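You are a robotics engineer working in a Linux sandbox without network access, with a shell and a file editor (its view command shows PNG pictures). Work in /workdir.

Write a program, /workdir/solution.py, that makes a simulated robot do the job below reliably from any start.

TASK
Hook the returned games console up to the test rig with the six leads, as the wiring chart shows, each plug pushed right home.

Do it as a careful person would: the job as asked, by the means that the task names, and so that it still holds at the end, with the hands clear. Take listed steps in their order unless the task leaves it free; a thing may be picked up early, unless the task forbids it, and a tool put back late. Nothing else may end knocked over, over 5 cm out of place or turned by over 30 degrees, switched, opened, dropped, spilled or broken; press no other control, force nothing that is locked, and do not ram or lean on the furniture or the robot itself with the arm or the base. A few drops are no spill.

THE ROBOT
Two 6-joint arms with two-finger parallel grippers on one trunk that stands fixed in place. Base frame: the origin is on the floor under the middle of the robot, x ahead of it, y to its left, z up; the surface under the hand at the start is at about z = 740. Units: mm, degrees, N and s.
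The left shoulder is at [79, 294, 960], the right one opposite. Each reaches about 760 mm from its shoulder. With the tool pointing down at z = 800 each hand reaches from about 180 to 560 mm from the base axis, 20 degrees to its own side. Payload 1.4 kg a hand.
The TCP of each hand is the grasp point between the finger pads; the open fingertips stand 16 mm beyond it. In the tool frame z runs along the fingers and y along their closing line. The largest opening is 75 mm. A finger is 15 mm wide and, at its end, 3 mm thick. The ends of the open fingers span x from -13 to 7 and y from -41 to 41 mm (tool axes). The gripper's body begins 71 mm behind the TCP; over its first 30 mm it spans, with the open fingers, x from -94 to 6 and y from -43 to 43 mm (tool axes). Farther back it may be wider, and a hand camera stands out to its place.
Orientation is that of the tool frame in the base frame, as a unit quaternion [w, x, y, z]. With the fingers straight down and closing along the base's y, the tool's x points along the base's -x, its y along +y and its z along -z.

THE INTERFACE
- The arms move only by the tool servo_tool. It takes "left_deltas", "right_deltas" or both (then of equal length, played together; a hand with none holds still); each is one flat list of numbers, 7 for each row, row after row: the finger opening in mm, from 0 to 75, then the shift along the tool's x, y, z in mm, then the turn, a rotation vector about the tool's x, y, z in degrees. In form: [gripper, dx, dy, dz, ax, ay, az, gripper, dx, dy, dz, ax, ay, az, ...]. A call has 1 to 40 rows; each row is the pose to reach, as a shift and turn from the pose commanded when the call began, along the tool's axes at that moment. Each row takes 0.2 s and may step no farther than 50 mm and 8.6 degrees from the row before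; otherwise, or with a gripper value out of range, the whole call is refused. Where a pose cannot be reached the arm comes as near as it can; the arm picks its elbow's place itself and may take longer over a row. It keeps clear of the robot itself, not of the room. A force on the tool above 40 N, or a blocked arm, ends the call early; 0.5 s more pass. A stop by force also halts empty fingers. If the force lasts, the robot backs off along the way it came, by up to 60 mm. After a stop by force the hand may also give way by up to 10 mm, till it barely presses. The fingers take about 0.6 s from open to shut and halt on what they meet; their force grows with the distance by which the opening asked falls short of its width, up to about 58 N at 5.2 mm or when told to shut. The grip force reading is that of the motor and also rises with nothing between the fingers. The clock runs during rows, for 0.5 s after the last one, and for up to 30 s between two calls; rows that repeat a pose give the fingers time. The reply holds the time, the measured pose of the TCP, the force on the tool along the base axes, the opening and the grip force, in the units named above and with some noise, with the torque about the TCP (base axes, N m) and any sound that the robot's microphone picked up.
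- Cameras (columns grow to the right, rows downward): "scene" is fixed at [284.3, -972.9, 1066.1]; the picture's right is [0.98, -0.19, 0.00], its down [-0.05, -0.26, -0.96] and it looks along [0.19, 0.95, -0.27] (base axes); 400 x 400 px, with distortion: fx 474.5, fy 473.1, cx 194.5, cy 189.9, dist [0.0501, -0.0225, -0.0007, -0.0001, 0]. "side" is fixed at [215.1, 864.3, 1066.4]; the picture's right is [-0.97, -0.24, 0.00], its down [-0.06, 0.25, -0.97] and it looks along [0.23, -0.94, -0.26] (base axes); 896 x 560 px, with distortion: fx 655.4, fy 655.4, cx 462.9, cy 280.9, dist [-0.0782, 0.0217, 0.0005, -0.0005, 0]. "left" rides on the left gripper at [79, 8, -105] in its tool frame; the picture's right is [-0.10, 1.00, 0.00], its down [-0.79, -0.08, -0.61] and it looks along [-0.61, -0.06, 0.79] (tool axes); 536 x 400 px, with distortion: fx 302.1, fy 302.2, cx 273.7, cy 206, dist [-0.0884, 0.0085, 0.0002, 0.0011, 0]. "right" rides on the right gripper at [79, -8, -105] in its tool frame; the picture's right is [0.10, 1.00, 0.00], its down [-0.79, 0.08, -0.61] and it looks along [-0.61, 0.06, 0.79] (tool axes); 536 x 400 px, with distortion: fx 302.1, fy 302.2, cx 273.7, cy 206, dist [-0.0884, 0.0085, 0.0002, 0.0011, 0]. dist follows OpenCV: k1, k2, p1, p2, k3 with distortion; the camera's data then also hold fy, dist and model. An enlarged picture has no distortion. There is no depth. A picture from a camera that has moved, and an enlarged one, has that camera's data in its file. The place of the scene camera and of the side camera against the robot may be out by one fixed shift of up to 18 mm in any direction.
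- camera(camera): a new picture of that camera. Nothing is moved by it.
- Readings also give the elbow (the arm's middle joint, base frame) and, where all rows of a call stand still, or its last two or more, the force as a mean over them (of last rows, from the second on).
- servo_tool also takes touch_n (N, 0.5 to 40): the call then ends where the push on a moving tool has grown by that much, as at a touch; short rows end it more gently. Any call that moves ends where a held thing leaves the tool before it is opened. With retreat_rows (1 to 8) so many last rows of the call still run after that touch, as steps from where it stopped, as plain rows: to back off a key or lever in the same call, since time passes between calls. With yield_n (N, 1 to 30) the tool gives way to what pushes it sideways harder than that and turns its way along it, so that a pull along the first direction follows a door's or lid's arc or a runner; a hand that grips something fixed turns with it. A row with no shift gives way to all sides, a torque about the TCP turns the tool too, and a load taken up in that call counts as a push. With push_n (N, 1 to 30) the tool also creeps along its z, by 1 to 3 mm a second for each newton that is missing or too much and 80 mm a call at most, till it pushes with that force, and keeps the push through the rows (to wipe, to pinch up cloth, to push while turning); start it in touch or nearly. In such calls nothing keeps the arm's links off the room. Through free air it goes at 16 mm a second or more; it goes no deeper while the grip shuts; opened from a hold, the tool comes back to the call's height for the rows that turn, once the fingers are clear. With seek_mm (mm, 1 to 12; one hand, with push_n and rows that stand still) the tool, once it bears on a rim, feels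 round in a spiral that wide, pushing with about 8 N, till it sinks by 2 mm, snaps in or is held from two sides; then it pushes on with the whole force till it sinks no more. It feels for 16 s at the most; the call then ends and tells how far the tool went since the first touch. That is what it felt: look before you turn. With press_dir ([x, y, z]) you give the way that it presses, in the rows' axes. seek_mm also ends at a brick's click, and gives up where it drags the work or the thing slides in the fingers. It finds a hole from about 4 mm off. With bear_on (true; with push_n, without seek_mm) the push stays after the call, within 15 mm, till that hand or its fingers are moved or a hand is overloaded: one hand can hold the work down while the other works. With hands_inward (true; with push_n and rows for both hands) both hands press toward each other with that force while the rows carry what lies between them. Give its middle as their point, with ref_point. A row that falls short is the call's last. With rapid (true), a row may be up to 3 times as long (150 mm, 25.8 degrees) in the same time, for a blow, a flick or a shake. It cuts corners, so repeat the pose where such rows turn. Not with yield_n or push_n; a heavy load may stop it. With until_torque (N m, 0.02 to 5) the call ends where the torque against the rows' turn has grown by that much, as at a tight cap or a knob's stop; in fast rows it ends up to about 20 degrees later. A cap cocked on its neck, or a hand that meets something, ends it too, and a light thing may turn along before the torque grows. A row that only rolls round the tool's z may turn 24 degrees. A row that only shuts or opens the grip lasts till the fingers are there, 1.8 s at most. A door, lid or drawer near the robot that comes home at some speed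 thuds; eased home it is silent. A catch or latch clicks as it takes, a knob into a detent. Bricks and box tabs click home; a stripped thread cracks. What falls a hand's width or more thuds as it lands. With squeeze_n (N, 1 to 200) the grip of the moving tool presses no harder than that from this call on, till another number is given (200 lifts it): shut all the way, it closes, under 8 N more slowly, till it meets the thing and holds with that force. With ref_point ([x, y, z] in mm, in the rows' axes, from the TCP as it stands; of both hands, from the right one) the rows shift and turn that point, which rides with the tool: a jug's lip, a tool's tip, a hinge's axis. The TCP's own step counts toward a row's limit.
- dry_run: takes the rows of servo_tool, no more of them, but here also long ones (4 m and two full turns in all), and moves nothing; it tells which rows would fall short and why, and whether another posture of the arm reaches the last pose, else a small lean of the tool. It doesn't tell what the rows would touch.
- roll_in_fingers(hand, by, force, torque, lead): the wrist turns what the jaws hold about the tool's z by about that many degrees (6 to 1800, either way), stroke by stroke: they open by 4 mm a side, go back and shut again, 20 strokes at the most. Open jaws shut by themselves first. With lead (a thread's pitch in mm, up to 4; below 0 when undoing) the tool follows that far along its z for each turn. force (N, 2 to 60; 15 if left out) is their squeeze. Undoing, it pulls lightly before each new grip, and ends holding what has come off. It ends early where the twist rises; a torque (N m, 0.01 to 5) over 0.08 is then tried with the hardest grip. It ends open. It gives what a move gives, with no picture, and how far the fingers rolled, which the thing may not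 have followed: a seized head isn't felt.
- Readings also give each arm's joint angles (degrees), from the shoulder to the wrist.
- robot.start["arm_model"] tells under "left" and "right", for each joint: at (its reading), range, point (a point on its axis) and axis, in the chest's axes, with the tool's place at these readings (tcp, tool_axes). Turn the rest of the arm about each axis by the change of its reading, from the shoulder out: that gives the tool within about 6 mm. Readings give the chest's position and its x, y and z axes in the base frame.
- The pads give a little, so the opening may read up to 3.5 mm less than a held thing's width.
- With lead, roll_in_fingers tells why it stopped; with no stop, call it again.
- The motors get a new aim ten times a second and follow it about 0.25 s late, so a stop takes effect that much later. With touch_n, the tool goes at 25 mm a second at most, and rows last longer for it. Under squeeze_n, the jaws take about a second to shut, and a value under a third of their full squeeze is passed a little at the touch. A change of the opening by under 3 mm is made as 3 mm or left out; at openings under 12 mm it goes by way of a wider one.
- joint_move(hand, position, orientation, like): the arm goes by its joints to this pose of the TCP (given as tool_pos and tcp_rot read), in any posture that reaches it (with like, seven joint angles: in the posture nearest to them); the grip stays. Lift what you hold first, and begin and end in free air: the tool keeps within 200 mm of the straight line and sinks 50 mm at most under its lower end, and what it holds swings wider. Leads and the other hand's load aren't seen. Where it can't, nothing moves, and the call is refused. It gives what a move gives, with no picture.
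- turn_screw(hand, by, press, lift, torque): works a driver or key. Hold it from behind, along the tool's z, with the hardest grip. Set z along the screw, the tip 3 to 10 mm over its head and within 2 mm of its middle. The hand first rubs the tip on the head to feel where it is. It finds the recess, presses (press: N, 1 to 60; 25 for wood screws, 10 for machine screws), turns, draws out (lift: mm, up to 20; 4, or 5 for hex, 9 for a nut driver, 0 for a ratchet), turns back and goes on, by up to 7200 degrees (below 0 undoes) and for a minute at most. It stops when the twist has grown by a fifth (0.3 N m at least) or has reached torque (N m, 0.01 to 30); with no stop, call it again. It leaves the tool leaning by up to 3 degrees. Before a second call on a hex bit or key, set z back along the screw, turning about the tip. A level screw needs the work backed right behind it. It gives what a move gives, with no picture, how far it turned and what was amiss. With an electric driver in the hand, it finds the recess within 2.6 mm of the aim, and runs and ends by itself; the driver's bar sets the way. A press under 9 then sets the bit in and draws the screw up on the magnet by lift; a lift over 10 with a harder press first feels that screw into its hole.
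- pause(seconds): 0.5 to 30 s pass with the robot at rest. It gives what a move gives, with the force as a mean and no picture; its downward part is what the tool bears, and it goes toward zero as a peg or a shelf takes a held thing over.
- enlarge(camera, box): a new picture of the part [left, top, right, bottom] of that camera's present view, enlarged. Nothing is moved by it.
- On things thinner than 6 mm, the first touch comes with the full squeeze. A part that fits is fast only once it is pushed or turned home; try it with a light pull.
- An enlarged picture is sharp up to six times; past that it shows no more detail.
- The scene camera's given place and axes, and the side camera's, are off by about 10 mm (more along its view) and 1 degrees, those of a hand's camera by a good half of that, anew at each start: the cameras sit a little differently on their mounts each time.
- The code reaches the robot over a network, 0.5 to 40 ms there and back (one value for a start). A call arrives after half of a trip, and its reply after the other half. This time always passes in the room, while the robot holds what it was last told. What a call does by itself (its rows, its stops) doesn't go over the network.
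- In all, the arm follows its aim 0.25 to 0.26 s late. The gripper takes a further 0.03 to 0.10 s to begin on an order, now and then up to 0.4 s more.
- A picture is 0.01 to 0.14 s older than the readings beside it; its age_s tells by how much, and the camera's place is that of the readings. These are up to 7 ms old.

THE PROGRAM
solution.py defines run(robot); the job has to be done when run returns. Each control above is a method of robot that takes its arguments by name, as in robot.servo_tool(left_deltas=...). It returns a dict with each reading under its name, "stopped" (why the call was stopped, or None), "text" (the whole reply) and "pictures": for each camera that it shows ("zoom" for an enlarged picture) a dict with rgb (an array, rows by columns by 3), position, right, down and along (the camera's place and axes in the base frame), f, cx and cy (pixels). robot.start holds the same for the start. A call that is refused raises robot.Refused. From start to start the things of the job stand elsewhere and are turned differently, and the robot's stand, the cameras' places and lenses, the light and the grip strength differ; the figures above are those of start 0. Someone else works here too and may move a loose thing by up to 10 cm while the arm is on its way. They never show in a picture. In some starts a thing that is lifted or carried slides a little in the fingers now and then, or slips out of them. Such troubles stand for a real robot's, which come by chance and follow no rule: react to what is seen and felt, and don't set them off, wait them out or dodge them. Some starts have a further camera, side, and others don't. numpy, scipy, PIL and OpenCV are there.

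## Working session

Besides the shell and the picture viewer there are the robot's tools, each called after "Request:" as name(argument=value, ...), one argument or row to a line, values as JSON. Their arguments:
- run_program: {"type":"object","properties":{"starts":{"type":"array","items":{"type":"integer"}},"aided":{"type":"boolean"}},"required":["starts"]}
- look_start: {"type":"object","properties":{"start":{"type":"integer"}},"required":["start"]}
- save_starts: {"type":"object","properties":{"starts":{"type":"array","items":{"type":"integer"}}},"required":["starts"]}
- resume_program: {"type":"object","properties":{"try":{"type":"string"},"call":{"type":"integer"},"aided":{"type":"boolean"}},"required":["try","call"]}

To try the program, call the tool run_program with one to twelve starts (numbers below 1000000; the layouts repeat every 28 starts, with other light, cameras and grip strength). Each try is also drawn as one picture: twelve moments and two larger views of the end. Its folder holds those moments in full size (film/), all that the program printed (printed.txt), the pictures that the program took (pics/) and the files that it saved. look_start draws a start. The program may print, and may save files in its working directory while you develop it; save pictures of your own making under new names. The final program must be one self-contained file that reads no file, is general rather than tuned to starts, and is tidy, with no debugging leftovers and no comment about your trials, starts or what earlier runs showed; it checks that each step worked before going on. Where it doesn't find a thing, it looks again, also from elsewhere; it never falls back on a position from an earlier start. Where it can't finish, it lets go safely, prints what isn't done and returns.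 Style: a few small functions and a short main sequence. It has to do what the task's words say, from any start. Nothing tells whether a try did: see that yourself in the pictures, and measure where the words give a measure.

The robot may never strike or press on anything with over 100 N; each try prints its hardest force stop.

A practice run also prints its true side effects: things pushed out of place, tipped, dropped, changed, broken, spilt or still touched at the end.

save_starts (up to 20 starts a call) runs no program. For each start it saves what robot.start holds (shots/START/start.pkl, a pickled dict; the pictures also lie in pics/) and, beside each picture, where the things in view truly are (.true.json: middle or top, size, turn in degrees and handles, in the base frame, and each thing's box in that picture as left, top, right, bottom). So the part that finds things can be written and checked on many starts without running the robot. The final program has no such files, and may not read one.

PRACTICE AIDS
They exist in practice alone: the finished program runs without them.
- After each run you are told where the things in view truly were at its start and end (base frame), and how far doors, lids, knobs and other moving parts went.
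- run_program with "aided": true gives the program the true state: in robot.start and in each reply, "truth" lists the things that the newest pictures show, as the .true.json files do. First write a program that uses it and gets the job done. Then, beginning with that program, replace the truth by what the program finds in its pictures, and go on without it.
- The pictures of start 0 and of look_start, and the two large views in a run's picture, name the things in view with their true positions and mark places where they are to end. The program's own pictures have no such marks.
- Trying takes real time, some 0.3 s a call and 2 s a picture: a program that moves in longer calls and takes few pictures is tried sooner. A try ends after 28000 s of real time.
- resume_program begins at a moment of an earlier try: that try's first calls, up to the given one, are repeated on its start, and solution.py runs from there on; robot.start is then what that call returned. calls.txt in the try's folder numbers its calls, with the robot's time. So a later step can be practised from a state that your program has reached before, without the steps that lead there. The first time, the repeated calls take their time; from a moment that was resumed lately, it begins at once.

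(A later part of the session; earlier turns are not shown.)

```bash
cd /workdir; cat src/d_plug.py src/d_spot.py
```

```text
# ---------------------------------------------------------------- plugs

ROUNDING = 1.5  # of a body's edges
RIM = 0.2  # the shaded rim by which a body looks smaller than it is


def corners(low, high):
    return np.array(list(itertools.product(*zip(low, high))), float)


def body_corners(lead, margin=0.0, tip=0.0, boot=0.0):
    length, width, height = lead.body
    high = np.array([tip, width / 2, height / 2]) + margin
    return corners(np.array([-length - boot, -width / 2, -height / 2]) - margin, high)


def silhouette(view, plug, solid, rounding):
    """Points round a box with rounded edges as the view sees it, with their outward normals, in the plug's frame."""
    ring = solid[cv2.convexHull(np.float32(view.pixel(apply(plug, solid))), returnPoints=False).ravel()]
    sides, sight = np.roll(ring, -1, 0) - ring, apply(np.linalg.inv(plug), view.eye) - ring
    outward = unit(np.cross(sides, sight))
    outward *= np.sign((outward * (ring - solid.mean(0))).sum(1))[:, None]
    points, normals = [], []
    for start, side, normal, before, ray in zip(ring, sides, outward, np.roll(outward, 1, 0), sight):
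        shares = np.linspace(0, 1, int(np.clip(np.linalg.norm(np.cross(side, unit(ray))), 2, 14)))
        points += [start] + [start + share * side for share in shares]
        normals += [unit(normal + before)] + [normal] * len(shares)
    return np.array(points) + rounding * np.array(normals), np.array(normals)


def outline(view, lead, plug):
    """The part of the body's silhouette that the cable's boot doesn't hide."""
    points, normals = silhouette(view, plug, body_corners(lead, -ROUNDING), ROUNDING - RIM)
    boot = apply(plug, np.outer(np.arange(1, 16), [-1, 0, 0]) + [-lead.body[0], 0, 0])
    apart = np.linalg.norm(view.pixel(apply(plug, points))[:, None] - view.pixel(boot), axis=2).min(1)
    free = apart > 4 * view.scale(boot[0])
    return points[free], normals[free]


def tip_outline(view, lead, plug):
    """The part of the tip's silhouette that the body doesn't hide."""
    half = np.array([lead.hole[0], lead.hole[-1]]) / 2 - 1.3
    points, normals = silhouette(view, plug, corners((0, *-half), (lead.tip - 0.5, *half)), 0.5)
    body = cv2.convexHull(np.float32(view.pixel(apply(plug, body_corners(lead, 0.5)))))
    free = [cv2.pointPolygonTest(body, pixel.tolist(), False) < 0 for pixel in view.pixel(apply(plug, points))]
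    return points[free], normals[free]


def likeness(rgb, lead, bench):
    """From 0 to 1, how much these colours are like the lead's; bench is the colour of the lit bench."""
    r, g, b = np.moveaxis(np.log((rgb + 6) / (bench + 6)), -1, 0)
    tint = np.maximum(np.maximum(r, g), b) - np.minimum(np.minimum(r, g), b)
    grey = np.clip(2 - tint / 0.2, 0, 1)
    return np.clip({"red": (r - g - 0.5 * abs(g - b)) / 0.5, "green": (g - np.maximum(r, b)) / 0.25,
                    "blue": (np.minimum(b - r, 2 * (b - g))) / 0.5, "yellow": (np.minimum(r, g) - b - 0.1) / 0.6,
                    "black": grey * (-g - 0.45) / 0.45, "white": grey * (g - 0.03) / 0.25}[lead.name], 0, 1)


def edge_strengths(view, lead, bench, pixels, normals, steps):
    """How much like the plug's border the picture is at each of the steps along each normal."""
    spots = pixels[:, None] + steps[:, None] * normals[:, None]
    (inner, seen), (outer, seen_too) = (view.sample(spots + 1.2 * k * normals[:, None]) for k in (-1, 1))
    change = np.linalg.norm((inner - outer) / (inner + outer + 30), axis=-1)
    drop = likeness(inner, lead, bench) - likeness(outer, lead, bench)
    return change, np.tanh(change / 0.08) * (0.6 + drop) * (seen & seen_too)


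def fit_plug(view, lead, prior, spread, tries, bench):
    """The pose of a plug in a view and the share of its outline that is seen there.

    Of the tries, each a step from the prior, those whose outlines lie best on the picture's edges are refined.
    """
    def projected(plug, points, normals):
        pixels = view.pixel(apply(plug, points))
        return pixels, unit(view.pixel(apply(plug, points + 0.1 * normals)) - pixels)

    def support(plug, shape, slack):
        if len(shape[0]) == 0:
            return 0.0, 0.0
        steps = np.linspace(-slack, slack, 5) * scale
        change, strength = edge_strengths(view, lead, bench, *projected(plug, *shape), steps)
        return np.tanh(change / 0.08).max(1).mean(), strength.max(1).mean()

    def score(plug, body, tip, slack):
        strain = np.square(offset(prior, plug) / spread).sum()
        return support(plug, body, slack)[1] + 0.015 * len(tip[0]) ** 0.8 * support(plug, tip, 0.7)[0] - 0.012 * strain

    def refined(plug):
        for reach in (1.6, 1.0, 0.6, 0.5):
            points, normals = outline(view, lead, plug)
            pixels, normals = projected(plug, points, normals)
            steps = np.arange(-1, 1, 0.5 / max(reach * scale, 2.5)) * max(reach * scale, 2.5)
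            change, strength = edge_strengths(view, lead, bench, pixels, normals, steps)
            best = (strength * np.sqrt(change) * (1 - 0.4 * (steps / steps[0]) ** 2)).argmax(1)
            at = np.arange(len(best)), best
            weight = np.maximum(change - 0.6 * change[at][:, None], 0) * (abs(steps - steps[best][:, None]) < 2)
            pixels = pixels + normals * (weight @ steps / (weight.sum(1) + 1e-9))[:, None]
            good = strength[at] > 0.15
            plug, misses = solve_pose(view, plug, prior, np.divide(spread, 3), points[good], pixels[good],
                                      normals[good], max(0.15 * scale, 0.4))
        seen = max(view.sample(pixels[None])[1].sum(), 0.4 * len(pixels))
        share = np.minimum(strength[at][good] / 0.6, 1)[misses < 2].sum() / seen
        return score(plug, outline(view, lead, plug), tip_outline(view, lead, plug), 0.25), plug, share

    scale = view.scale(prior[:3, 3])
    shapes = outline(view, lead, prior), tip_outline(view, lead, prior)
    scores = np.array([score(moved(prior, step), *shapes, 0.7) for step in tries])
    fits = []
    while len(fits) < 5 and scores.max() > -9:
        step = tries[scores.argmax()]
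        fits.append(refined(moved(prior, step)))
        scores[np.linalg.norm((tries - step) * (1, 1, 1, 0, 0.4, 0.3), axis=1) < 3.2] = -9
    return max(fits, key=lambda fit: fit[0])[1:]


def spot_plugs(view, lead):
    """The places on the bench that look like a plug of this lead with its cable behind it, as (score, pose)."""
    def along(us, vs):
        """The likeness on these lines of each try, as an array of tries by us by vs."""
        spots = np.complex64(tries[:, None, None] + ways[:, None, None] * np.add.outer(us, 1j * np.array(vs)) / step)
        flat = spots.reshape(len(tries), -1)
        return cv2.remap(like, flat.real.copy(), flat.imag.copy(), cv2.INTER_LINEAR).reshape(spots.shape)

    step, (length, width, height) = 1.5, lead.body
    xs, ys = grid(np.arange(150, 600, step), view.eye[1] + np.arange(-260, 260, step))
    points = np.stack([xs, ys, np.full_like(xs, BENCH + height / 2)], -1)
    colours, seen = view.sample(view.pixel(points))
    colours[~seen] = np.median(colours[seen], 0)
    like = np.float32(likeness(colours, lead, np.float32(cv2.medianBlur(np.uint8(colours), 41))) * seen)
    blobs = cv2.GaussianBlur(like, (0, 0), 4 / step) - cv2.GaussianBlur(like, (0, 0), 14 / step)
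    found = []
    for row, col in np.argwhere((blobs > 0.15) & (blobs == cv2.dilate(blobs, np.ones((19, 19))))):
        shifts = np.add.outer(np.arange(-10, 11, 2) + length / 2, [-2j, 0, 2j]).ravel()
        ways = np.repeat(np.exp(1j * np.radians(np.arange(0, 360, 5))), len(shifts))
        tries = col + 1j * row + ways * np.resize(shifts, len(ways)) / step
        lengthwise = np.linspace(2 - length, -2, 10)
        body = along(lengthwise, [2 - width / 2, 0, width / 2 - 2]).mean(1).min(1)
        sides = along(lengthwise, [-width / 2 - 8, width / 2 + 8]).mean(1).max(1)
        ahead = along(np.arange(lead.tip + 7, lead.tip + 20, 3), [-3, 0, 3]).max(2).mean(1)
        rear = along(-length - np.arange(8, 32, 3), [-9, -3, -1.5, 0, 1.5, 3, 9])
        shoulders = rear[..., [0, -1]].max(2).mean(1)
        cable = rear[..., 1:-1].max(2).mean(1) - shoulders
        scores = (body - np.max([sides, ahead, shoulders], 0)) * (0.5 + 0.5 * np.clip(2 * cable, 0, 1)) + 0.1 * cable
        k = scores.argmax()
        plug = pose(points[0, 0] + step * np.array([tries[k].real, tries[k].imag, 0]), (0, 0, np.angle(ways[k], True)))
        if scores[k] > 0.25 and view.sample(view.pixel(apply(plug, body_corners(lead, 1, 6, 10)))[None])[1].all():
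            found.append((scores[k], plug))
    return sorted(found, key=lambda spot: -spot[0])
```

```bash
cd /workdir; cat src/e_hand.py src/f_find.py
```

```text
# ---------------------------------------------------------------- arms

JOINTS = [0, 1, 3, 4, 5, 6]
FRICTION = np.array([0.26, 0.95, 0.55, 0.35, 0.4, 0.33])  # how far each joint trails its aim
RUN_UP = np.array([1.3, 3, 2.6, 1.8, 1.6, 1.5])  # how far each joint has to turn till it trails steadily
STIFFNESS = np.array([80, 80, 80, 10, 10, 10])  # N m to the radian
FINGER = ((16, -7, 2.6), (0, -17, 5.2), (-16, -29, 9.2), (-52, -57, 23), (-71, -94, 25))  # z, front x, thickness
FINGER_BACK = 6.5
FINGERTIP = 16.5  # how far below the TCP the leaning fingers end
TILT = 25  # the fingers' forward lean on a plug, which keeps them off the boxes


def tool_at(point, yaw=0.0, tilt=0.0):
    return pose(point, (0, 0, yaw)) @ pose(turn=(0, 180 - tilt, 0))


def finger_pieces(opening, margin):
    """The corners of convex pieces that make up the fingers, in the tool's frame."""
    for side, ends in itertools.product((-1, 1), zip(FINGER, FINGER[1:])):
        yield np.array([(x, side * (opening / 2 + y), z + margin) for z, front, thick in ends
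                        for x in (front - margin, FINGER_BACK + margin) for y in (-margin, thick + margin)])


class Hand:
    """One arm with its gripper and camera.  Its poses are those that the motors read."""

    def __init__(self, robot, side):
        self.robot, self.side, self.sign = robot, side, 1 if side == "left" else -1
        self.model = {key: np.array(value, float) for key, value in robot.start["arm_model"][side].items()}
        self.chest = np.round(robot.start["chest position"])
        self.snaps, self.grip, self.lag, self.drive = 0, 75, np.zeros(6), np.zeros(6)
        self.read(robot.start)
        self.aim, self.aim_known = self.tool, False
        self.lens = View(robot.start["pictures"][side])
        self.told_mount = self.mount = None
        self.bench, self.faces = None, {}

    def read(self, reply):
        w, x, y, z = reply[self.side + "_tcp_rot"]
        self.tool = pose(reply[self.side + "_tool_pos"], np.degrees(Rotation.from_quat([x, y, z, w]).as_rotvec()))
        self.force = np.array(reply[self.side + "_wrist_force"])  # DEV
        self.opening = reply[self.side + "_width"]
        self.joints = np.array(reply[self.side + "_joint angles"])[JOINTS]
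        self.snaps += "snap" in str(reply.get("heard"))
        self.stopped = reply.get("stopped") or "out of reach" in reply.get("text", "")
        self.reply = reply  # DEV
        if reply.get('heard'): say('  HEARD', reply['heard'])  # DEV

    def forward(self, joints):
        """The tool's pose at these joint angles, and how it shifts and turns for a degree of each."""
        T, axes, pivots = pose(self.chest), [], []
        for k, angle in zip(JOINTS, joints):
            axis, pivot = unit(self.model["axis"][k]), self.model["point"][k]
            axes.append(T[:3, :3] @ axis)
            pivots.append(apply(T, pivot))
            T = T @ pose(pivot, axis * (angle - self.model["at"][k])) @ pose(-pivot)
        T = T @ pose(self.model["tcp"], np.degrees(Rotation.from_matrix(self.model["tool_axes"].T).as_rotvec()))
        return T, np.c_[np.radians(np.cross(axes, T[:3, 3] - pivots)), axes].T

    def inverse(self, tool):
        joints = self.joints.copy()
        for _ in range(30):
            T, J = self.forward(joints)
            step = np.linalg.lstsq(J, (offset(T, tool).reshape(2, 3) @ T[:3, :3].T).ravel(), rcond=None)[0]
            joints += step * min(1, 20 / (abs(step).max() + 1e-9))
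            if abs(step).max() < 1e-3:
                break
        return joints

    def jump(self, tool):
        """Go by the joints, in free air."""
        x, y, z, w = Rotation.from_matrix(tool[:3, :3]).as_quat().tolist()
        self.read(self.robot.joint_move(hand=self.side, position=tool[:3, 3].tolist(), orientation=[w, x, y, z]))
        self.aim, self.aim_known = tool, not self.stopped

    def send(self, *aims, speed=150, grip=None, wait=0, may_stop=False):
        """Lead the arm's aim through these poses."""
        self.grip = self.grip if grip is None else grip
        path = [self.aim]
        for aim in aims:
            start, step = path[-1], offset(path[-1], aim)
            rows = int(max(np.linalg.norm(step[:3]) / (0.2 * speed), np.linalg.norm(step[3:]) / 8)) + 1
            path += [moved(start, step * (k + 1) / rows) for k in range(rows)]
        path = path[1:] + path[-1:] * wait
        for first in range(0, len(path), 40):
            part = path[first:first + 40]
            rows = [float(value) for aim in part for value in (self.grip, *offset(self.aim, aim))]
            self.read(self.robot.servo_tool(**{self.side + "_deltas": rows}))
            self.aim = part[-1]
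            if self.stopped:
                say('  STOP', self.reply['stopped'], [l for l in self.reply['text'].split('\n') if 'out of reach' in l])  # DEV
                self.aim, self.aim_known = self.tool, False
                check(may_stop, "the arm was stopped")
                return

    def rise(self):
        """Go up into free air, and there make sure of the aim."""
        if self.aim[2, 3] < 845:
            self.send(pose((0, 0, 860 - self.aim[2, 3])) @ self.aim, may_stop=True)
        if not self.aim_known:
            self.jump(pose((0, 0, 10)) @ self.tool)

    def can_reach(self, tool):
        joints, (low, high) = self.inverse(tool), self.model["range"][JOINTS].T
        there = abs(offset(self.forward(joints)[0], tool)).max() < 1
        return there and joints[2] < high[2] - 15 and (joints > low + 3).all() and (joints < high - 3).all()

    def line_up(self, tool, run, within, tries):
        """Come to rest at a pose after a run, so that each joint's friction is taken up for going on that way."""
        goal = self.inverse(tool)
        run_up = goal - self.inverse(pose(np.negative(run)) @ tool)
        drive, run_up = np.sign(run_up) * FRICTION, np.sign(run_up) * np.maximum(abs(run_up), RUN_UP)
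        self.lag, self.drive = self.lag - self.drive + drive, drive
        for _ in range(tries):
            self.send(*(self.forward(goal + self.lag - share * run_up)[0] for share in (1, 1, *np.linspace(1, 0, 9))))
            error, miss = goal - self.inverse(self.tool), self.tool[:3, 3] - tool[:3, 3]
            self.lag += np.clip(error, -1.5, 1.5) * np.clip(abs(error) / 0.3, 0.5, 1)
            say('   line', miss, self.lag - self.drive)  # DEV
            if np.linalg.norm(np.cross(miss, unit(run))) < within and np.linalg.norm(miss) < 3 * within:
                break
        check(np.linalg.norm(miss) < 14, "the hand is held back")

    def aim_for(self, tool, push=(0, 0, 0), point=(0, 0, 0)):
        """The aim that brings the lined-up tool to a pose, and makes a point of it push there with a force."""
        joints = self.inverse(tool)
        wrench = np.r_[push, np.cross(tool[:3, :3] @ point, push) * np.radians(1)]
        torque = np.degrees(self.forward(joints)[1].T @ wrench) / 1000
        return self.forward(joints + self.lag + np.degrees(torque / STIFFNESS))[0]

    def relax(self):
        """Stop pushing on what the tool holds or touches."""
        self.send(self.forward(self.inverse(self.tool) + self.lag - self.drive)[0], speed=240, may_stop=True)

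    def view(self, picture):
        """A picture of this hand's camera, with the fingers masked."""
        view = View(picture)
        if self.mount is None:
            self.told_mount = self.mount = np.linalg.solve(self.tool, view.camera)
        view.tool = view.camera @ np.linalg.inv(self.told_mount)
        view.camera = view.tool @ self.mount
        for piece in (*finger_pieces(self.opening, 0.3), corners((-94, -62, -85), (9, 62, -58))):
            view.hide(apply(view.tool, piece))
        return view

    def look(self, at=None, span=0):
        """The camera's whole view, or an enlarged one that reaches span mm to each side of a point."""
        if at is None:
            return self.view(self.robot.camera(camera=self.side)["pictures"][self.side])
        self.lens.camera, size = self.tool @ self.mount, np.array(self.lens.rgb.shape[1::-1])
        half = size / 2 * np.clip(2 * span * self.lens.scale(at) / size[0], 1 / 6, 0.98)
        middle = np.clip(self.lens.pixel(at), half, size - half)
        box = np.round(np.r_[middle - half, middle + half]).astype(int).tolist()
        return self.view(self.robot.enlarge(camera=self.side, box=box)["pictures"]["zoom"])

    def find_fingertips(self, views):
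        """Learn where the camera sits against the open fingers, from views in which only they stay the same."""
        slopes, angles = grid(np.arange(-0.42, 0.42, 0.001), np.radians(np.arange(24, 40, 0.05)))
        rays = np.stack([-np.sin(angles), slopes, np.cos(angles)], -1)
        image = np.max([v.sample(v.pixel(v.eye + 99 * rays @ v.tool[:3, :3].T))[0].mean(2) for v in views], 0)
        dark = image < (np.median(image) + np.percentile(image, 2)) / 2
        tips = []
        for columns in (slopes[0] < 0, slopes[0] >= 0):
            _, parts = cv2.connectedComponents(np.uint8(dark & columns))
            finger = parts == np.bincount(parts[-1][parts[-1] > 0]).argmax()
            row = np.argmax(finger.sum(1) > 6) + 20
            tips.append((angles[row, 0], slopes[row][finger[row]].mean()))
        (angle, slope), (skew, spread) = np.mean(tips, 0), np.subtract(tips[1], tips[0])
        sight = np.array([-np.sin(angle), slope, np.cos(angle)])
        self.mount = pose(turn=-np.degrees(skew / spread) * sight) @ self.mount
        self.mount[:3, 3] = (FINGER_BACK, 0, 11.3) - sight * (self.opening + 2.9) / spread
        say('camera roll', -np.degrees(skew / spread), self.mount[:3, 3] - self.told_mount[:3, 3])  # DEV
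        self.bench = np.median(views[1].rgb[:150].reshape(-1, 3), 0)


# ---------------------------------------------------------------- finding things

def park(hand):
    hand.rise()
    hand.send(tool_at((330, hand.sign * 480, 900)), speed=240, grip=75, may_stop=True)


def look_from(hand, point, tilt):
    """A view with the open hand at a point, leaning forward by the tilt or as much more as the arm needs."""
    hand.rise()
    for tool in (tool_at(point, 0, tilt + more) for more in range(0, 30, 4)):
        if hand.can_reach(tool):
            hand.send(tool, speed=240, grip=75, may_stop=True)
            break
    return hand.look()


def get_ready(hand):
    """Learn how the camera sits against the fingers."""
    hand.jump(tool_at((380, hand.sign * 350, 880), 0, -5))
    hand.find_fingertips([look_from(hand, (380, hand.sign * y, 880), -5) for y in (330, 200, 70)])


def search_face(view, name, guess, shifts):
    """The best fit of a face near the guess or at one of the shifts along it."""
    best = guess, ()
    for shift in shifts:
        best = max(best, fit_face(view, name, guess @ pose((0, shift, 0)), (20, 40, 12, 4, 4, 5), 24),
                   key=lambda fit: len(fit[1]))
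        if len(best[1]) >= 13:
            break
    return best


def find_face(hand, name, guess):
    """Where this hand finds the rig's or the console's face."""
    for y, x in ((150, 420), (60, 410), (260, 410), (110, 380), (200, 440)):
        spot = guess[1, 3] + hand.sign * (y + 100 if name == "rig" else y - 110)
        view = look_from(hand, (x, spot, 847), 20)
        face, used = search_face(view, name, guess, (0, -35, 35, -70, 70, -105, 105, -140, 140))
        say(name, 'face', offset(np.eye(4), face), len(used))  # DEV
        if len(used) >= 12:
            middle = apply(face, (0, used[:, 0].mean(), 0))
            place = view.tool[:3, 3] + (middle - view.tool[:3, 3]) @ face[:3, :3]
            return pose(place - (0, used[:, 0].mean(), 0))
    raise Setback(f"the {name}'s sockets aren't to be seen")


def room_before_boxes(hand, points):
    """How far each of these points lies in front of the boxes."""
    console, rig = hand.faces["console"][:3, 3], hand.faces["rig"][:3, 3]
    limit = np.where(abs(points[..., 1] - rig[1]) < 475, rig[0], 999)
    return np.where(abs(points[..., 1] - console[1]) < 170, console[0], limit) - points[..., 0]


def survey(hand, shift=0):
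    """Views of the bench on this hand's side."""
    spots = ((310, 80, -10), (310, 265, -10), (310, 450, -10), (420, 450, 4), (420, 265, 4), (420, 80, 4))
    return [look_from(hand, (x + shift, hand.sign * y - 40 + 2 * shift, 915), tilt) for x, y, tilt in spots]


def may_be_loose(hand, lead, plug, seated):
    """Whether a plug that is seen there would be neither on a box nor in a socket."""
    middle = apply(plug, (-lead.body[0] / 2, 0, 0))
    ports = [apply(hand.faces[s.face], (10, s.y, 0)) for s in seated if s.lead is lead]
    plugged = abs(heading(plug)) < 35 and any(np.linalg.norm((middle - port)[:2]) < 55 for port in ports)
    return room_before_boxes(hand, middle) > -12 and not plugged


def loose_plugs(hand, views, lead, seated, doubted):
    """The likely places of the lead's loose plugs, the likeliest first."""
    found = []
    for score, plug in sorted((spot for view in views for spot in spot_plugs(view, lead)), key=lambda s: -s[0]):
        score *= 0.3 ** sum(np.linalg.norm(place - plug[:3, 3]) < 30 for other, place in doubted if other is lead)
        same = [spot for spot in found if np.linalg.norm(spot[1][:3, 3] - plug[:3, 3]) < 50]
        if same:
            same[0][0] += 0.3 * score * (same[0][1][:3, 0] @ plug[:3, 0] > 0.8)
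        elif may_be_loose(hand, lead, plug, seated):
            found.append([score, plug])
    found.sort(key=lambda spot: -spot[0])
    say(lead.name, [(round(float(s), 2), *np.r_[p[:2, 3], heading(p)].astype(int).tolist()) for s, p in found[:4]])  # DEV
    return [plug for _, plug in found]
```

```bash
cd /workdir; cat src/g_pick.py src/h_dock.py src/z_main.py
```

```text
# ---------------------------------------------------------------- picking up

def steps(xs=(0,), ys=(0,), zs=(0,), pitches=(0,), yaws=(0,)):
    return np.array(list(itertools.product(xs, ys, zs, (0,), pitches, yaws)), float)


def plan_hold(hand, lead, plug, opening):
    """The tool's pose on a lying plug, in the plug's frame, within the joints' range and clear of the boxes."""
    fingers = np.vstack([np.linspace(piece[:4], piece[4:], 8).reshape(-1, 3) for piece in finger_pieces(opening, 0)])
    holds = []
    for lean, yaw, tilt in itertools.product((0, -6, 6, -12, 12, -18, 18), (0, -12, 12), (TILT, TILT + 10)):
        rise = FINGERTIP + opening / 2 * abs(np.sin(np.radians(lean))) / 2
        hold = pose((4 - lead.body[0], 0, -lead.body[2] / 2), (0, 0, yaw)) @ pose(turn=(lean, 0, 0))
        hold = hold @ tool_at((0, 0, rise), 0, tilt)
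        points = apply(plug @ hold, fingers)
        room = room_before_boxes(hand, points[points[:, 2] < plug[2, 3] + 55]).min()
        if room > -10:
            holds.append((abs(lean) + abs(yaw) + (tilt - TILT) + 3 * max(0, 5 - room), hold))
            holds[-1] += ((lean, yaw, tilt, round(room)),)  # DEV
    for cost, hold, *info in sorted(holds, key=lambda option: option[0]):
        if all(hand.can_reach(pose((0, 0, z)) @ plug @ hold) for z in (0, 90)):
            say('  hold', info)  # DEV
            return hold
    raise Setback("the fingers can't get at the plug")


def see_lying(hand, lead, plug, span, reach, turn):
    """A closer look at a plug that lies within reach and turn of this pose."""
    view, shifts = hand.look(apply(plug, (-lead.body[0] / 2, 0, 0)), span), np.arange(-reach, reach + 1, 2)
    seen, share = fit_plug(view, lead, plug, (reach, reach, 0.7 * reach, turn, turn, 1.7 * turn),
                           steps(shifts, shifts, yaws=(-4, 0, 4) if turn > 3 else (0,)), hand.bench)
    say('  plug', seen[:3, 3], heading(seen), offset(plug, seen), share)  # DEV
    check(share > 0.55, "no plug is seen there")
    return seen


def level(plug):
    return pose(plug[:3, 3], (0, 0, heading(plug)))


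def pick_up(hand, lead, plug):
    """Take the plug that lies about there.  Gives its pose in the tool's frame."""
    opening = lead.body[1] + 16
    hand.send(pose((0, 0, 90)) @ plug @ pose((-15, 0, 0)) @ plan_hold(hand, lead, plug, opening), speed=240, grip=75)
    near = [spot for _, spot in spot_plugs(hand.look(), lead) if np.linalg.norm(spot[:3, 3] - plug[:3, 3]) < 45]
    check(near, "no plug is seen there")
    plug = see_lying(hand, lead, near[0], 60, 6, 3.5)
    for rise, wider, span, reach, turn in ((45, 14, 48, 8, 2), (18, 0, 36, 6, 1.5)):
        hold, hand.grip = plan_hold(hand, lead, level(plug), opening), opening + wider
        hand.line_up(pose((0, 0, rise)) @ level(plug) @ hold, (6, 0, -35), 1.5, 1 if wider else 3)
        plug = see_lying(hand, lead, plug, span, reach, turn)
    for depth in (5, 9, 13):
        goal = pose((0, 0, -depth)) @ level(plug) @ hold
        hand.send(hand.aim_for(goal), speed=30)
        say('  down', offset(level(plug), hand.tool)[:3] - hold[:3, 3])  # DEV
        if hand.tool[2, 3] > goal[2, 3] + 2.5:
            break
    held = between_pads(np.linalg.solve(hand.tool, plug), lead)
    hand.send(hand.aim, grip=0, wait=3)
    say('  width', hand.opening - lead.body[1])  # DEV
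    check_grip(hand, lead)
    hand.send(pose((0, 0, 70)) @ hand.aim, speed=100)
    return held


def check_grip(hand, lead):
    check(-3 < hand.opening - lead.body[1] < 1, "the plug isn't squarely between the fingers")


def between_pads(held, lead):
    """The pose to which the closing pads bring a plug."""
    middle, way = apply(held, (-lead.body[0] / 2, 0, 0)) * (1, 0, 1), unit(held[:3, 0] * (1, 0, 1))
    return pose(middle + way * lead.body[0] / 2, (0, np.degrees(np.arctan2(-way[2], way[0])), 0))


def see_held(hand, lead, held):
    """The held plug's pose in the tool's frame, near the supposed one."""
    check_grip(hand, lead)
    view = hand.look(apply(hand.tool @ held, (-10, 0, 0)), 30)
    view.clear[:] = 1
    plug, share = fit_plug(view, lead, view.tool @ held, (4, 1.5, 1.5, 3, 4, 2),
                           steps(np.arange(-9, 9.1, 1.5), (-1, 0, 1), pitches=(-8, -4, 0, 4, 8)), hand.bench)
    say('  held', offset(view.tool @ held, plug), share, 'w', hand.opening - lead.body[1])  # DEV
    return np.linalg.solve(view.tool, plug) if share > 0.5 else held


def let_go(hand, lead):
    hand.send(hand.aim, grip=lead.body[1] + 10, wait=2, may_stop=True)
    hand.send(pose((-6, 0, 30)) @ hand.aim, pose((-25, 0, 80)) @ hand.aim, speed=100, may_stop=True)


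def put_down(hand, lead):
    """Lay whatever the fingers hold on the bench, well off the boxes."""
    hand.relax()
    if hand.grip == 0 and hand.tool[2, 3] > BENCH + 36:
        back = max(0, 90 - room_before_boxes(hand, hand.tool[:3, 3]))
        hand.send(pose((-back, 0, 0)) @ hand.aim, pose((-back, 0, BENCH + 20 - hand.tool[2, 3])) @ hand.aim,
                  speed=80, may_stop=True)
    let_go(hand, lead)


# ---------------------------------------------------------------- plugging in

class Dock:
    """A held plug before its socket.  Places are those of the plug's tip in the socket's frame.

    The motors read the tool's turn wrongly by some degrees.  The face's seen turn tells by how much, so turns are
    reckoned from it, while shifts go along the base's axes, to which the boxes stand square.
    """

    def __init__(self, hand, socket, held):
        self.hand, self.socket, self.lead, self.held = hand, socket, socket.lead, held
        self.origin, self.turn = apply(hand.faces[socket.face], (0, socket.y, 0)), np.eye(4)

    def tip(self):
        return self.held @ pose((self.lead.tip, 0, 0))

    def tool_for(self, place, angles=(0, 0, 0)):
        square = pose(place, angles) @ np.linalg.inv(self.tip())
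        tool = self.turn @ square
        tool[:3, 3] = self.origin + square[:3, 3]
        return tool

    def where(self):
        square = self.turn.T @ self.hand.tool
        square[:3, 3] = self.hand.tool[:3, 3] - self.origin
        return offset(np.eye(4), square @ self.tip())

    def see(self, reach, spread):
        """Look at the face again."""
        view = self.hand.look()
        view.hide(apply(view.tool @ self.held, body_corners(self.lead, 0.5)))
        at = view.tool[:3, 3]
        prior = pose(at) @ self.turn @ pose(self.origin - at - (0, self.socket.y, 0))
        face, used = fit_face(view, self.socket.face, prior, spread, reach)
        own = (abs(used[:, 0] - self.socket.y) < 25).sum()
        say('  face', offset(prior @ pose((0, self.socket.y, 0)), face @ pose((0, self.socket.y, 0))), len(used), own)  # DEV
        check(len(used) >= 6, "the socket isn't to be seen")
        self.turn[:3, :3] = face[:3, :3]
        self.origin = at + (apply(face, (0, self.socket.y, 0)) - at) @ face[:3, :3]

    def line_up(self, place, within, tries):
        self.hand.line_up(self.tool_for(place), (18, 0, 0), within, tries)

    def aim(self, place, force=0.0, angles=(0, 0, 0)):
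        return self.hand.aim_for(self.tool_for(place, angles), (force, 0, 0), self.tip()[:3, 3])

    def rescale(self, depth):
        """Slide the supposed plug along the camera's line of sight, which no picture would show, by this depth."""
        sight = self.tip()[:3, 3] - self.hand.mount[:3, 3]
        self.held = pose(sight * depth / (sight @ self.held[:3, 0])) @ self.held


def approach(dock):
    """Bring the lifted plug before its socket, turning it only when well off the boxes."""
    hand, ahead = dock.hand, dock.tool_for((-60, 0, 30))
    hand.send(pose((min(0, ahead[0, 3] - hand.aim[0, 3]), 0, 0)) @ hand.aim, ahead)
    dock.held = see_held(hand, dock.lead, dock.held)
    dock.line_up((-35, 0, 28), 3, 1)
    dock.see(24, (15, 15, 12, 4, 4, 5))
    dock.line_up((-16, 0, 16), 2, 2)
    dock.see(8, (6, 6, 6, 2, 2, 2))


def come_to(dock, place, within):
    """Line the tip up at a place as the camera sees it."""
    for _ in range(4):
        dock.line_up(place, within, 4)
        dock.see(4, (2, 2, 2, 1, 1, 1))
        say('  at', dock.where(), truth_near(dock))  # DEV
        if np.linalg.norm((dock.where()[:3] - place)[1:]) < 1.3 * within:
            break


def feel_face(dock):
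    """Touch the face over the socket, to learn how far the tip stands out."""
    come_to(dock, (-9, 0, 5.5), 1)
    dock.held = see_held(dock.hand, dock.lead, dock.held)
    dock.hand.send(dock.aim((2, 0, 5.5)), dock.aim((3, 0, 5.5), 3), speed=15, wait=1)
    dock.see(4, (3, 3, 3, 1.5, 1.5, 1.5))
    say('  TOUCH', dock.lead.name, dock.where(), truth_near(dock))  # DEV
    dock.rescale(-dock.where()[0])


def enter(dock, y, z):
    """Set the tip to the hole with this offset and press lightly.  Tells whether it went in."""
    come_to(dock, (-6, y, z), 0.5)
    stroke = [dock.aim((x, y, z)) for x in np.linspace(-6, 0.5, 5)]
    dock.hand.send(*stroke[1:], *(dock.aim((0.5 + force / 5, y, z), force) for force in range(1, 11)), wait=1)
    dock.see(12, (8, 4, 3, 1.5, 1.5, 2))
    say('  PECK', (y, z), dock.where(), truth_near(dock))  # DEV
    return dock.where()[0] > 1.5 and np.linalg.norm(dock.where()[1:3]) < 2.5


def push_home(dock):
    """Push ever harder, rocking a little, till the plug snaps in.  Tells whether it did."""
    hand, snaps = dock.hand, dock.hand.snaps
    for force, pitch, yaw in ((16, 0, 0), (22, 0, 0), (28, 0, 0), (34, 0, 0), (34, 3, 0), (34, -3, 0), (34, 0, 3), (34, 0, -3)):
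        place = (min(dock.where()[0] + 4, dock.lead.tip), *dock.where()[1:3])
        ramp = [dock.aim(place, f, (0, pitch, yaw)) for f in np.linspace(6, force, 5)]
        hand.send(*ramp[1:], ramp[-1], ramp[-1], *ramp[::-1], speed=240, may_stop=True)
        dock.see(16, (12, 5, 3, 1.5, 1.5, 3))
        say('  PUSH', force, pitch, yaw, dock.where(), hand.snaps > snaps, truth_near(dock))  # DEV
        if hand.snaps > snaps or dock.where()[0] < 1 or np.linalg.norm(dock.where()[1:3]) > 3.5:
            break
    return hand.snaps > snaps


def plug_in(hand, socket, held):
    dock, snaps = Dock(hand, socket, held), hand.snaps
    approach(dock)
    feel_face(dock)
    for y, z in ((0, 0), (0, 0), (0, -1), (0, 1), (1, 0), (-1, 0), (0, -2), (0, 2)):
        hand.send(dock.aim((-12, *dock.where()[1:3])), speed=120)
        if enter(dock, y, z) and (hand.snaps > snaps or push_home(dock)):
            hand.relax()
            return
    raise Setback("the plug doesn't go in")


def truth_near(dock):  # DEV
    found = plugs_true(dock.hand.robot.last, dock.lead.name)  # DEV
    return [np.r_[c, (y + 180) % 360 - 180, t or 0] for c, y, t in found if np.linalg.norm(c - dock.hand.tool[:3, 3]) < 60]  # DEV


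# ---------------------------------------------------------------- the job

def next_job(hand, sockets, plugs):
    """The socket and plug to begin with: of two, the pair that leaves the cable the more stretched."""
    check(plugs, "no loose plug is to be seen")
    if len(sockets) == 1 or len(plugs) == 1:
        return sockets[0], plugs[0]
    plugs = sorted(plugs[:2], key=lambda plug: plug[1, 3] * hand.sign)
    spans = [np.linalg.norm(apply(hand.faces[socket.face], (-60, socket.y, 0)) - other[:3, 3])
             for socket, other in zip(sockets, plugs[::-1])]
    return list(zip(sockets, plugs))[np.argmax(spans)]


def connect(hand, lead, seated, doubted, attempt):
    """Plug in the lead's loose ends."""
    while sockets := [socket for socket in SOCKETS if socket.lead is lead and socket not in seated]:
        views = survey(hand, (0, 20, -20)[attempt % 3])
        socket, plug = next_job(hand, sockets, loose_plugs(hand, views, lead, seated, doubted))
        say('==', lead.name, socket.label)  # DEV
        try:
            held = pick_up(hand, lead, plug)
        except Setback:
            doubted.append((lead, plug[:3, 3]))
            raise
        plug_in(hand, socket, held)
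        seated.append(socket)
        let_go(hand, lead)


def run(robot):
    hands = {side: Hand(robot, side) for side in ("left", "right")}
    guess, nearness, seated, doubted = pose((535, -60, BENCH + SOCKET_HEIGHT)), {}, [], []
    for hand in hands.values():
        get_ready(hand)
        guess = hand.faces["rig"] = find_face(hand, "rig", guess)
        hand.faces["console"] = find_face(hand, "console", guess @ pose((-10, 0, 0)))
        views = survey(hand)
        for lead in (lead for lead in LEADS if lead.hand == hand.side):
            nearness[lead] = max((plug[0, 3] for plug in loose_plugs(hand, views, lead, [], [])[:2]), default=0)
        park(hand)
    for attempt in range(2):
        for lead in sorted(LEADS, key=lambda lead: -nearness[lead]):
            hand = hands[lead.hand]
            try:
                connect(hand, lead, seated, doubted, attempt)
            except Setback as trouble:
                say('FAILED', lead.name, trouble)  # DEV
                put_down(hand, lead)
            park(hand)
    say('seated', len(seated))  # DEV
```

```bash
cd /workdir; cat harness.py; cat lg.sh; cat t19.py; cat t23.py; cat ds2.py ds3.py; cat pv.py; cat rp.py
```

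```text
# ================================================================ dev harness
import pickle, copy, traceback, time as _time
np.set_printoptions(precision=1, suppress=True, linewidth=200)
def _pack(r):
    r = dict(r); r['pictures'] = {k: dict(p, rgb=cv2.imencode('.png', p['rgb'], [cv2.IMWRITE_PNG_COMPRESSION, 1])[1].tobytes()) for k, p in r.get('pictures', {}).items()}
    return r
def _unpack(r):
    r = dict(r); r['pictures'] = {k: dict(p, rgb=cv2.imdecode(np.frombuffer(p['rgb'], np.uint8), 1)) for k, p in r.get('pictures', {}).items()}
    return r
def load_rec(path):
    out = []
    with open(path + '/rec.pkl', 'rb') as f:
        while True:
            try: out.append(pickle.load(f))
            except EOFError: return out
class EndOfRecord(BaseException): pass
class FakeRefused(Exception): pass
class Proxy:
    def __init__(self, robot, replay=None, save=True):
        self.r = robot; self.n = 0; self.i = 0; self.old = []; self.truth = {}; self.t = 0
        self.Refused = robot.Refused if robot else FakeRefused
        self.f = open('rec.pkl', 'wb') if save else None
        if replay:
            rec = load_rec(replay[0]); self.old = [e for e in rec[1:] if e[0] <= replay[1]]; first = rec[0]; self.start = _unpack(first[3])
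        else:
            self.start = robot.start; first = (0, 'start', {}, _pack(robot.start))
        self.put(first)
    def put(self, e):
        if self.f: pickle.dump(e, self.f); self.f.flush()
    def __getattr__(self, name):
        def call(**kw):
            if self.i < len(self.old):
                e = self.old[self.i]; self.i += 1; self.n = e[0]
                assert e[1] == name, ('replay differs', e[0], e[1], name)
                self.put(e)
                if isinstance(e[3], str): raise self.Refused(e[3])
                r = _unpack(e[3])
            else:
                if self.r is None: raise EndOfRecord()
                self.n += 1
                try: r = getattr(self.r, name)(**kw)
                except self.Refused as x:
                    self.put((self.n, name, kw, str(x))); print('REFUSED', name, x); raise
                self.put((self.n, name, kw, _pack(r)))
            self.last = r; self.t = r.get('time', self.t)
            return r
        return call
    @property
    def live(self): return self.i >= len(self.old)
_main = run
PX = None
def say(*a):
    print('[%d %.0fs]' % (PX.n, PX.t), *[round(float(x), 2) if isinstance(x, (float, np.floating)) else x for x in a])
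def plugs_true(reply, name):
    t = reply.get('truth'); t = t['things'] if isinstance(t, dict) else t or []
    return [(np.array(x['centre']), x.get('yaw', 0) + 90, x.get('tilt')) for x in t if x['name'] == name + ' plug']
def run(robot):
    global PX
    PX = Proxy(robot, globals().get('REPLAY'))
    try: _main(PX)
    except SystemExit: pass
    except Exception: print(traceback.format_exc())
_say = say
_LOG = []
def say(*a):
    line = '[%d %.0fs] ' % (PX.n, PX.t) + ' '.join(str(round(float(x), 2)) if isinstance(x, (float, np.floating)) else str(x) for x in a)
    line = ' '.join(line.replace('array(', '').replace('np.float64', '').split()).replace('[ ', '[')
    _LOG.append(line)
    if PX.f:
        with open('log.txt', 'a') as f: f.write(line + '\n')
    if not PX.f and globals().get('LOUD') or any(w in line for w in ('FAILED', 'seated')): print(line)
# lg.sh run start pattern
grep -E "$3" runs/$(printf %03d $1)_start$2/log.txt | sed -E 's/ [0-9]+s\]/]/; s/\[\[/T[/; s/\]\)\]/]/; s/, +/ /g; s/\.([] ])/\1/g; s/stopped in //; s/; the commanded.*//; s/ False//' | cut -c1-${4:-110}
from t18 import *
from mont import mont
import time
def mask(d,margin=0.3):
    v=d['v']; v.clear=np.ones_like(v.clear)
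    for piece in finger_pieces(d['opening'],margin): v.hide(apply(v.tool,piece))
def fit(d,prior,spread,tries):
    v=d['v']; P,q=fit_plug(v,L[d['lead']],v.tool@prior,spread,tries,d['bench']); return np.linalg.solve(v.tool,P),q
def rescale(held,lead,eye,depth):
    sight=apply(held,(lead.tip,0,0))-eye; return pose(sight*depth/(sight@held[:3,0]))@held
def one(d):
    lead=L[d['lead']]; v=d['v']; mask(d); eye=apply(np.linalg.inv(v.tool),v.eye)
    h0,q0=fit(d,d['picked'],(5,.2,1.5,8,2,.3),steps(np.arange(-9,9.1,1),pitches=(-6,-3,0,3,6)))
    tipx=lambda h:(np.linalg.solve(d['rescaled'],h))[0,3]
    h1=rescale(h0,lead,eye,-tipx(h0))
    h2,q2=fit(d,h1,(1,.2,3,4,5,.3),steps())
    return h0,q0,h1,h2,q2,tipx(h0)
def inn(d,h):
    s=[where(h,L[d['lead']],*s[1:]) for s in d['later'] if s[0]=='in']
    return s[-1][1:3] if s else np.full(2,np.nan)
def draw(d,h):
    v=d['v']; im=(255*(v.rgb/255)**.8).astype(np.uint8).copy(); im[(cv2.morphologyEx(v.clear,cv2.MORPH_GRADIENT,np.ones((2,2)))>0)]=(0,255,255); P=v.tool@h
    for u in v.pixel(apply(P,outline(v,L[d['lead']],P)[0])): cv2.circle(im,tuple((u*16).astype(int).tolist()),18,(255,0,255),-1,cv2.LINE_AA,4)
    return cv2.resize(im,(536,400),interpolation=cv2.INTER_AREA)[20:320,130:410]
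RO=pickle.load(open('tmp/roll.pkl','rb'))
if __name__=='__main__':
    cv2.setNumThreads(1); D=load(); R=Pool(2).map(one,D); ims=[]; S=[]
    for d,(h0,q0,h1,h2,q2,dx) in zip(D,R):
        S.append([report(d,d['picked'])[0],report(d,h0)[0],report(d,h2)[0],*inn(d,d['rescaled']),*inn(d,h2)])
        print(d['run'][-1:],d['n'],d['lead'],'q %.2f dx %.1f'%(q0,dx),'pe',np.array(S[-1][:3]),'in old/new',np.array(S[-1][3:]),'d',offset(d['picked'],h2),'cam roll %.1f'%RO[d['run'],d['side']])
        mask(d); ims.append(draw(d,h2))
    print(np.nanmean(S,0).round(2).tolist(),np.nanstd(S,0).round(2).tolist())
    mont(ims[:10],'tmp/a.png',5,1.1)
from t18 import *
from mont import mont
S={s.label:s for s in SOCKETS}
def loads():
    G={}
    for f in sorted(glob.glob('tmp/see_*.pkl')):
        for d in pickle.load(open(f,'rb')): G.setdefault((d['run'],d['id']),[]).append(d)
    return list(G.values())
def view(d):
    v=View.__new__(View); v.__dict__.update(d['view']); fixcam(v); v.rgb=v.rgb.astype(np.float32); v.clear=v.clear.copy(); return v
def chain(g):
    s=S[g[0]['socket']]; lead=s.lead; origin=g[0]['origin']; turn=np.eye(4); turn[:3,:3]=g[0]['first'][:3,:3]; out=[]
    for k,d in enumerate(g):
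        v=view(d); half=np.array([lead.hole[0],lead.hole[-1]])/2
        v.hide(apply(v.tool@d['held'],corners((0,*-half),(lead.tip+.5,*half))))
        at=v.tool[:3,3]; prior=pose(at)@turn@pose(origin-at)
        con=s.face=='console'
        reach,spread=((24,(12,12,8,1.5,1.5,3)) if k==0 else (8,(4,4,4,.7,.7,.7)) if k==1 else (4,(1.5,1.5,1.5,.3,.3,.3)) if d['reach']==4 else (d['reach'],(8 if con else 4,3,2,.4,.6,2 if con else .6)))
        face,n=fit_socket(v,s,prior,spread,reach)
        if n>=3:
            turn[:3,:3]=face[:3,:3]; origin=at+(face[:3,3]-at)@face[:3,:3]
        out.append((int(n),0,where(d['held'],lead,turn,origin,d['tool']),offset(prior,face),face))
    return out
if __name__=='__main__':
    cv2.setNumThreads(1); G=loads(); G=[g for g in G if min(d['used'] for d in g)<10]
    for g,res in zip(G,Pool(2).map(chain,G)):
        print(g[0]['run'][-1],g[0]['n'],g[0]['socket'],'old',[d['used'] for d in g][:14],'new',[r[0] for r in res][:14],'rms diff',np.sqrt(np.mean([(r[2]-d['where'])**2 for r,d in zip(res[2:-1],g[2:-1])] or [[0]],0))[:3])
"""dump the in-hand views made before each touch, with the depth that the touch gave"""
from rp import *
import sys,pickle,cv2
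from multiprocessing import Pool
def one(run):
    cv2.setNumThreads(1); out=[]; st={}
    def hook(g):
        of=g['feel_face']; ofit=g['fit_plug']; osh=g['see_held']; oph=g['pick_up']; opl=g['plug_in']; oen=g['enter']
        def pick_up(h,l,p): st['picked']=oph(h,l,p); return st['picked']
        def fit(v,*a,**k): st['v']=v; return ofit(v,*a,**k)
        def see_held(hand,lead,held):
            r=osh(hand,lead,held)
            if 'dock' in st:
                d=st['dock']; v=dict(st['v'].__dict__); v['rgb']=v['rgb'].astype(np.float16)
                st['rec']=dict(run=run,n=g['PX'].n,lead=lead.name,side=hand.side,view=v,opening=hand.opening,bench=hand.bench,picked=st['picked'],turn=d.turn.copy(),origin=d.origin.copy(),tool=hand.tool.copy(),truth=g['truth_near'](d),fit=r,socket=d.socket.label,later=[])
            return r
        def feel(dock):
            st['dock']=dock
            try: of(dock)
            finally: st.pop('dock')
            st['rec']['rescaled']=dock.held.copy(); out.append(st['rec']); st['d']=dock
        def state(kind):
            d=st['d']; st['rec']['later'].append((kind,d.turn.copy(),d.origin.copy(),d.hand.tool.copy()))
        def enter(dock,y,z):
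            r=oen(dock,y,z)
            if r: state('in')
            return r
        def plug_in(*a): opl(*a); state('home')
        g.update(pick_up=pick_up,fit_plug=fit,see_held=see_held,feel_face=feel,enter=enter,plug_in=plug_in)
    try: replay(run,hook=hook,path=f'runs/{run}/solution.py')
    except Exception as e: print(run,'ended',repr(e)[:60])
    pickle.dump(out,open(f'tmp/held_{run}.pkl','wb')); return len(out)
if __name__=='__main__': print(Pool(2).map(one,sys.argv[1:]))
"""dump every docking view"""
from rp import *
import sys,pickle,cv2
from multiprocessing import Pool
def one(run):
    cv2.setNumThreads(1); out=[]; st={'seated':[],'ff':{}}
    def hook(g):
        of=g['fit_face']; D=g['Dock']; osee=D.see; opl=g['plug_in']; off=g['find_face']
        def fit(v,*a): st['v']=v; st['r']=of(v,*a); return st['r']
        def find_face(hand,name,guess):
            r=off(hand,name,guess); st['ff'][hand.side,name]=st['r'][0]; return r
        def see(self,reach,spread):
            d=dict(run=run,id=id(self),socket=self.socket.label,seated=[s.label for s in st['seated']],origin=self.origin.copy(),turn=self.turn.copy(),held=self.held.copy(),reach=reach,opening=self.hand.opening,tool=self.hand.tool.copy(),first=st['ff'][self.hand.side,self.socket.face])
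            st.setdefault('keep',[]).append(self)
            try: osee(self,reach,spread)
            finally:
                v=dict(st['v'].__dict__); v['rgb']=np.uint8(v['rgb']+.5); d.update(view=v,n=g['PX'].n,where=self.where(),used=len(st['r'][1]),truth=g['truth_near'](self)); out.append(d)
        def plug_in(h,s,held): opl(h,s,held); st['seated'].append(s)
        g.update(fit_face=fit,plug_in=plug_in,find_face=find_face); D.see=see
    try: replay(run,hook=hook,path=f'runs/{run}/solution.py')
    except Exception as e: print(run,'ended',repr(e)[:60])
    pickle.dump(out,open(f'tmp/see_{run}.pkl','wb')); return len(out)
if __name__=='__main__': print(Pool(2).map(one,sys.argv[1:]))
"""pv.py cols scale run.start:calls : raw pictures from the record"""
exec(open('harness.py').read().split('class EndOfRecord')[0].replace('import pickle','import numpy as np, cv2, pickle'))
import sys
from mont import mont
ims=[];lab=[]
for a in sys.argv[3:]:
    run,calls=a.split(':'); r,s=run.split('.'); rec=load_rec(f'runs/{int(r):03d}_start{s}')
    for n in eval(calls+','):
        while not (isinstance(rec[n][3],dict) and rec[n][1] in('camera','enlarge')): n-=1
        p=list(_unpack(rec[n][3])['pictures'].values())[0]; im=(255*(p['rgb']/255)**.8).astype(np.uint8)
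        ims.append(cv2.resize(im,(536,400),interpolation=cv2.INTER_AREA)[::-1,::-1].copy()); lab.append(f'{run}:{n}')
mont(ims,'tmp/a.png',int(sys.argv[1]),float(sys.argv[2]),lab)
"""offline replay: python3 rp.py run_dir [upto]; executes solution.py on the record with hooks drawing into IMS"""
import sys, os, numpy as np
def replay(run_dir, upto=10**9, hook=None, path='solution.py', **over):
    g={'__name__':'sol'}; exec(compile(open(path).read(),path,'exec'),g)
    px=g['Proxy'](None,('/workdir/runs/'+run_dir,upto),save=False); g['PX']=px; g.update(over)
    if hook: hook(g)
    try: g['_main'](px)
    except g['EndOfRecord']: pass
    return g
```

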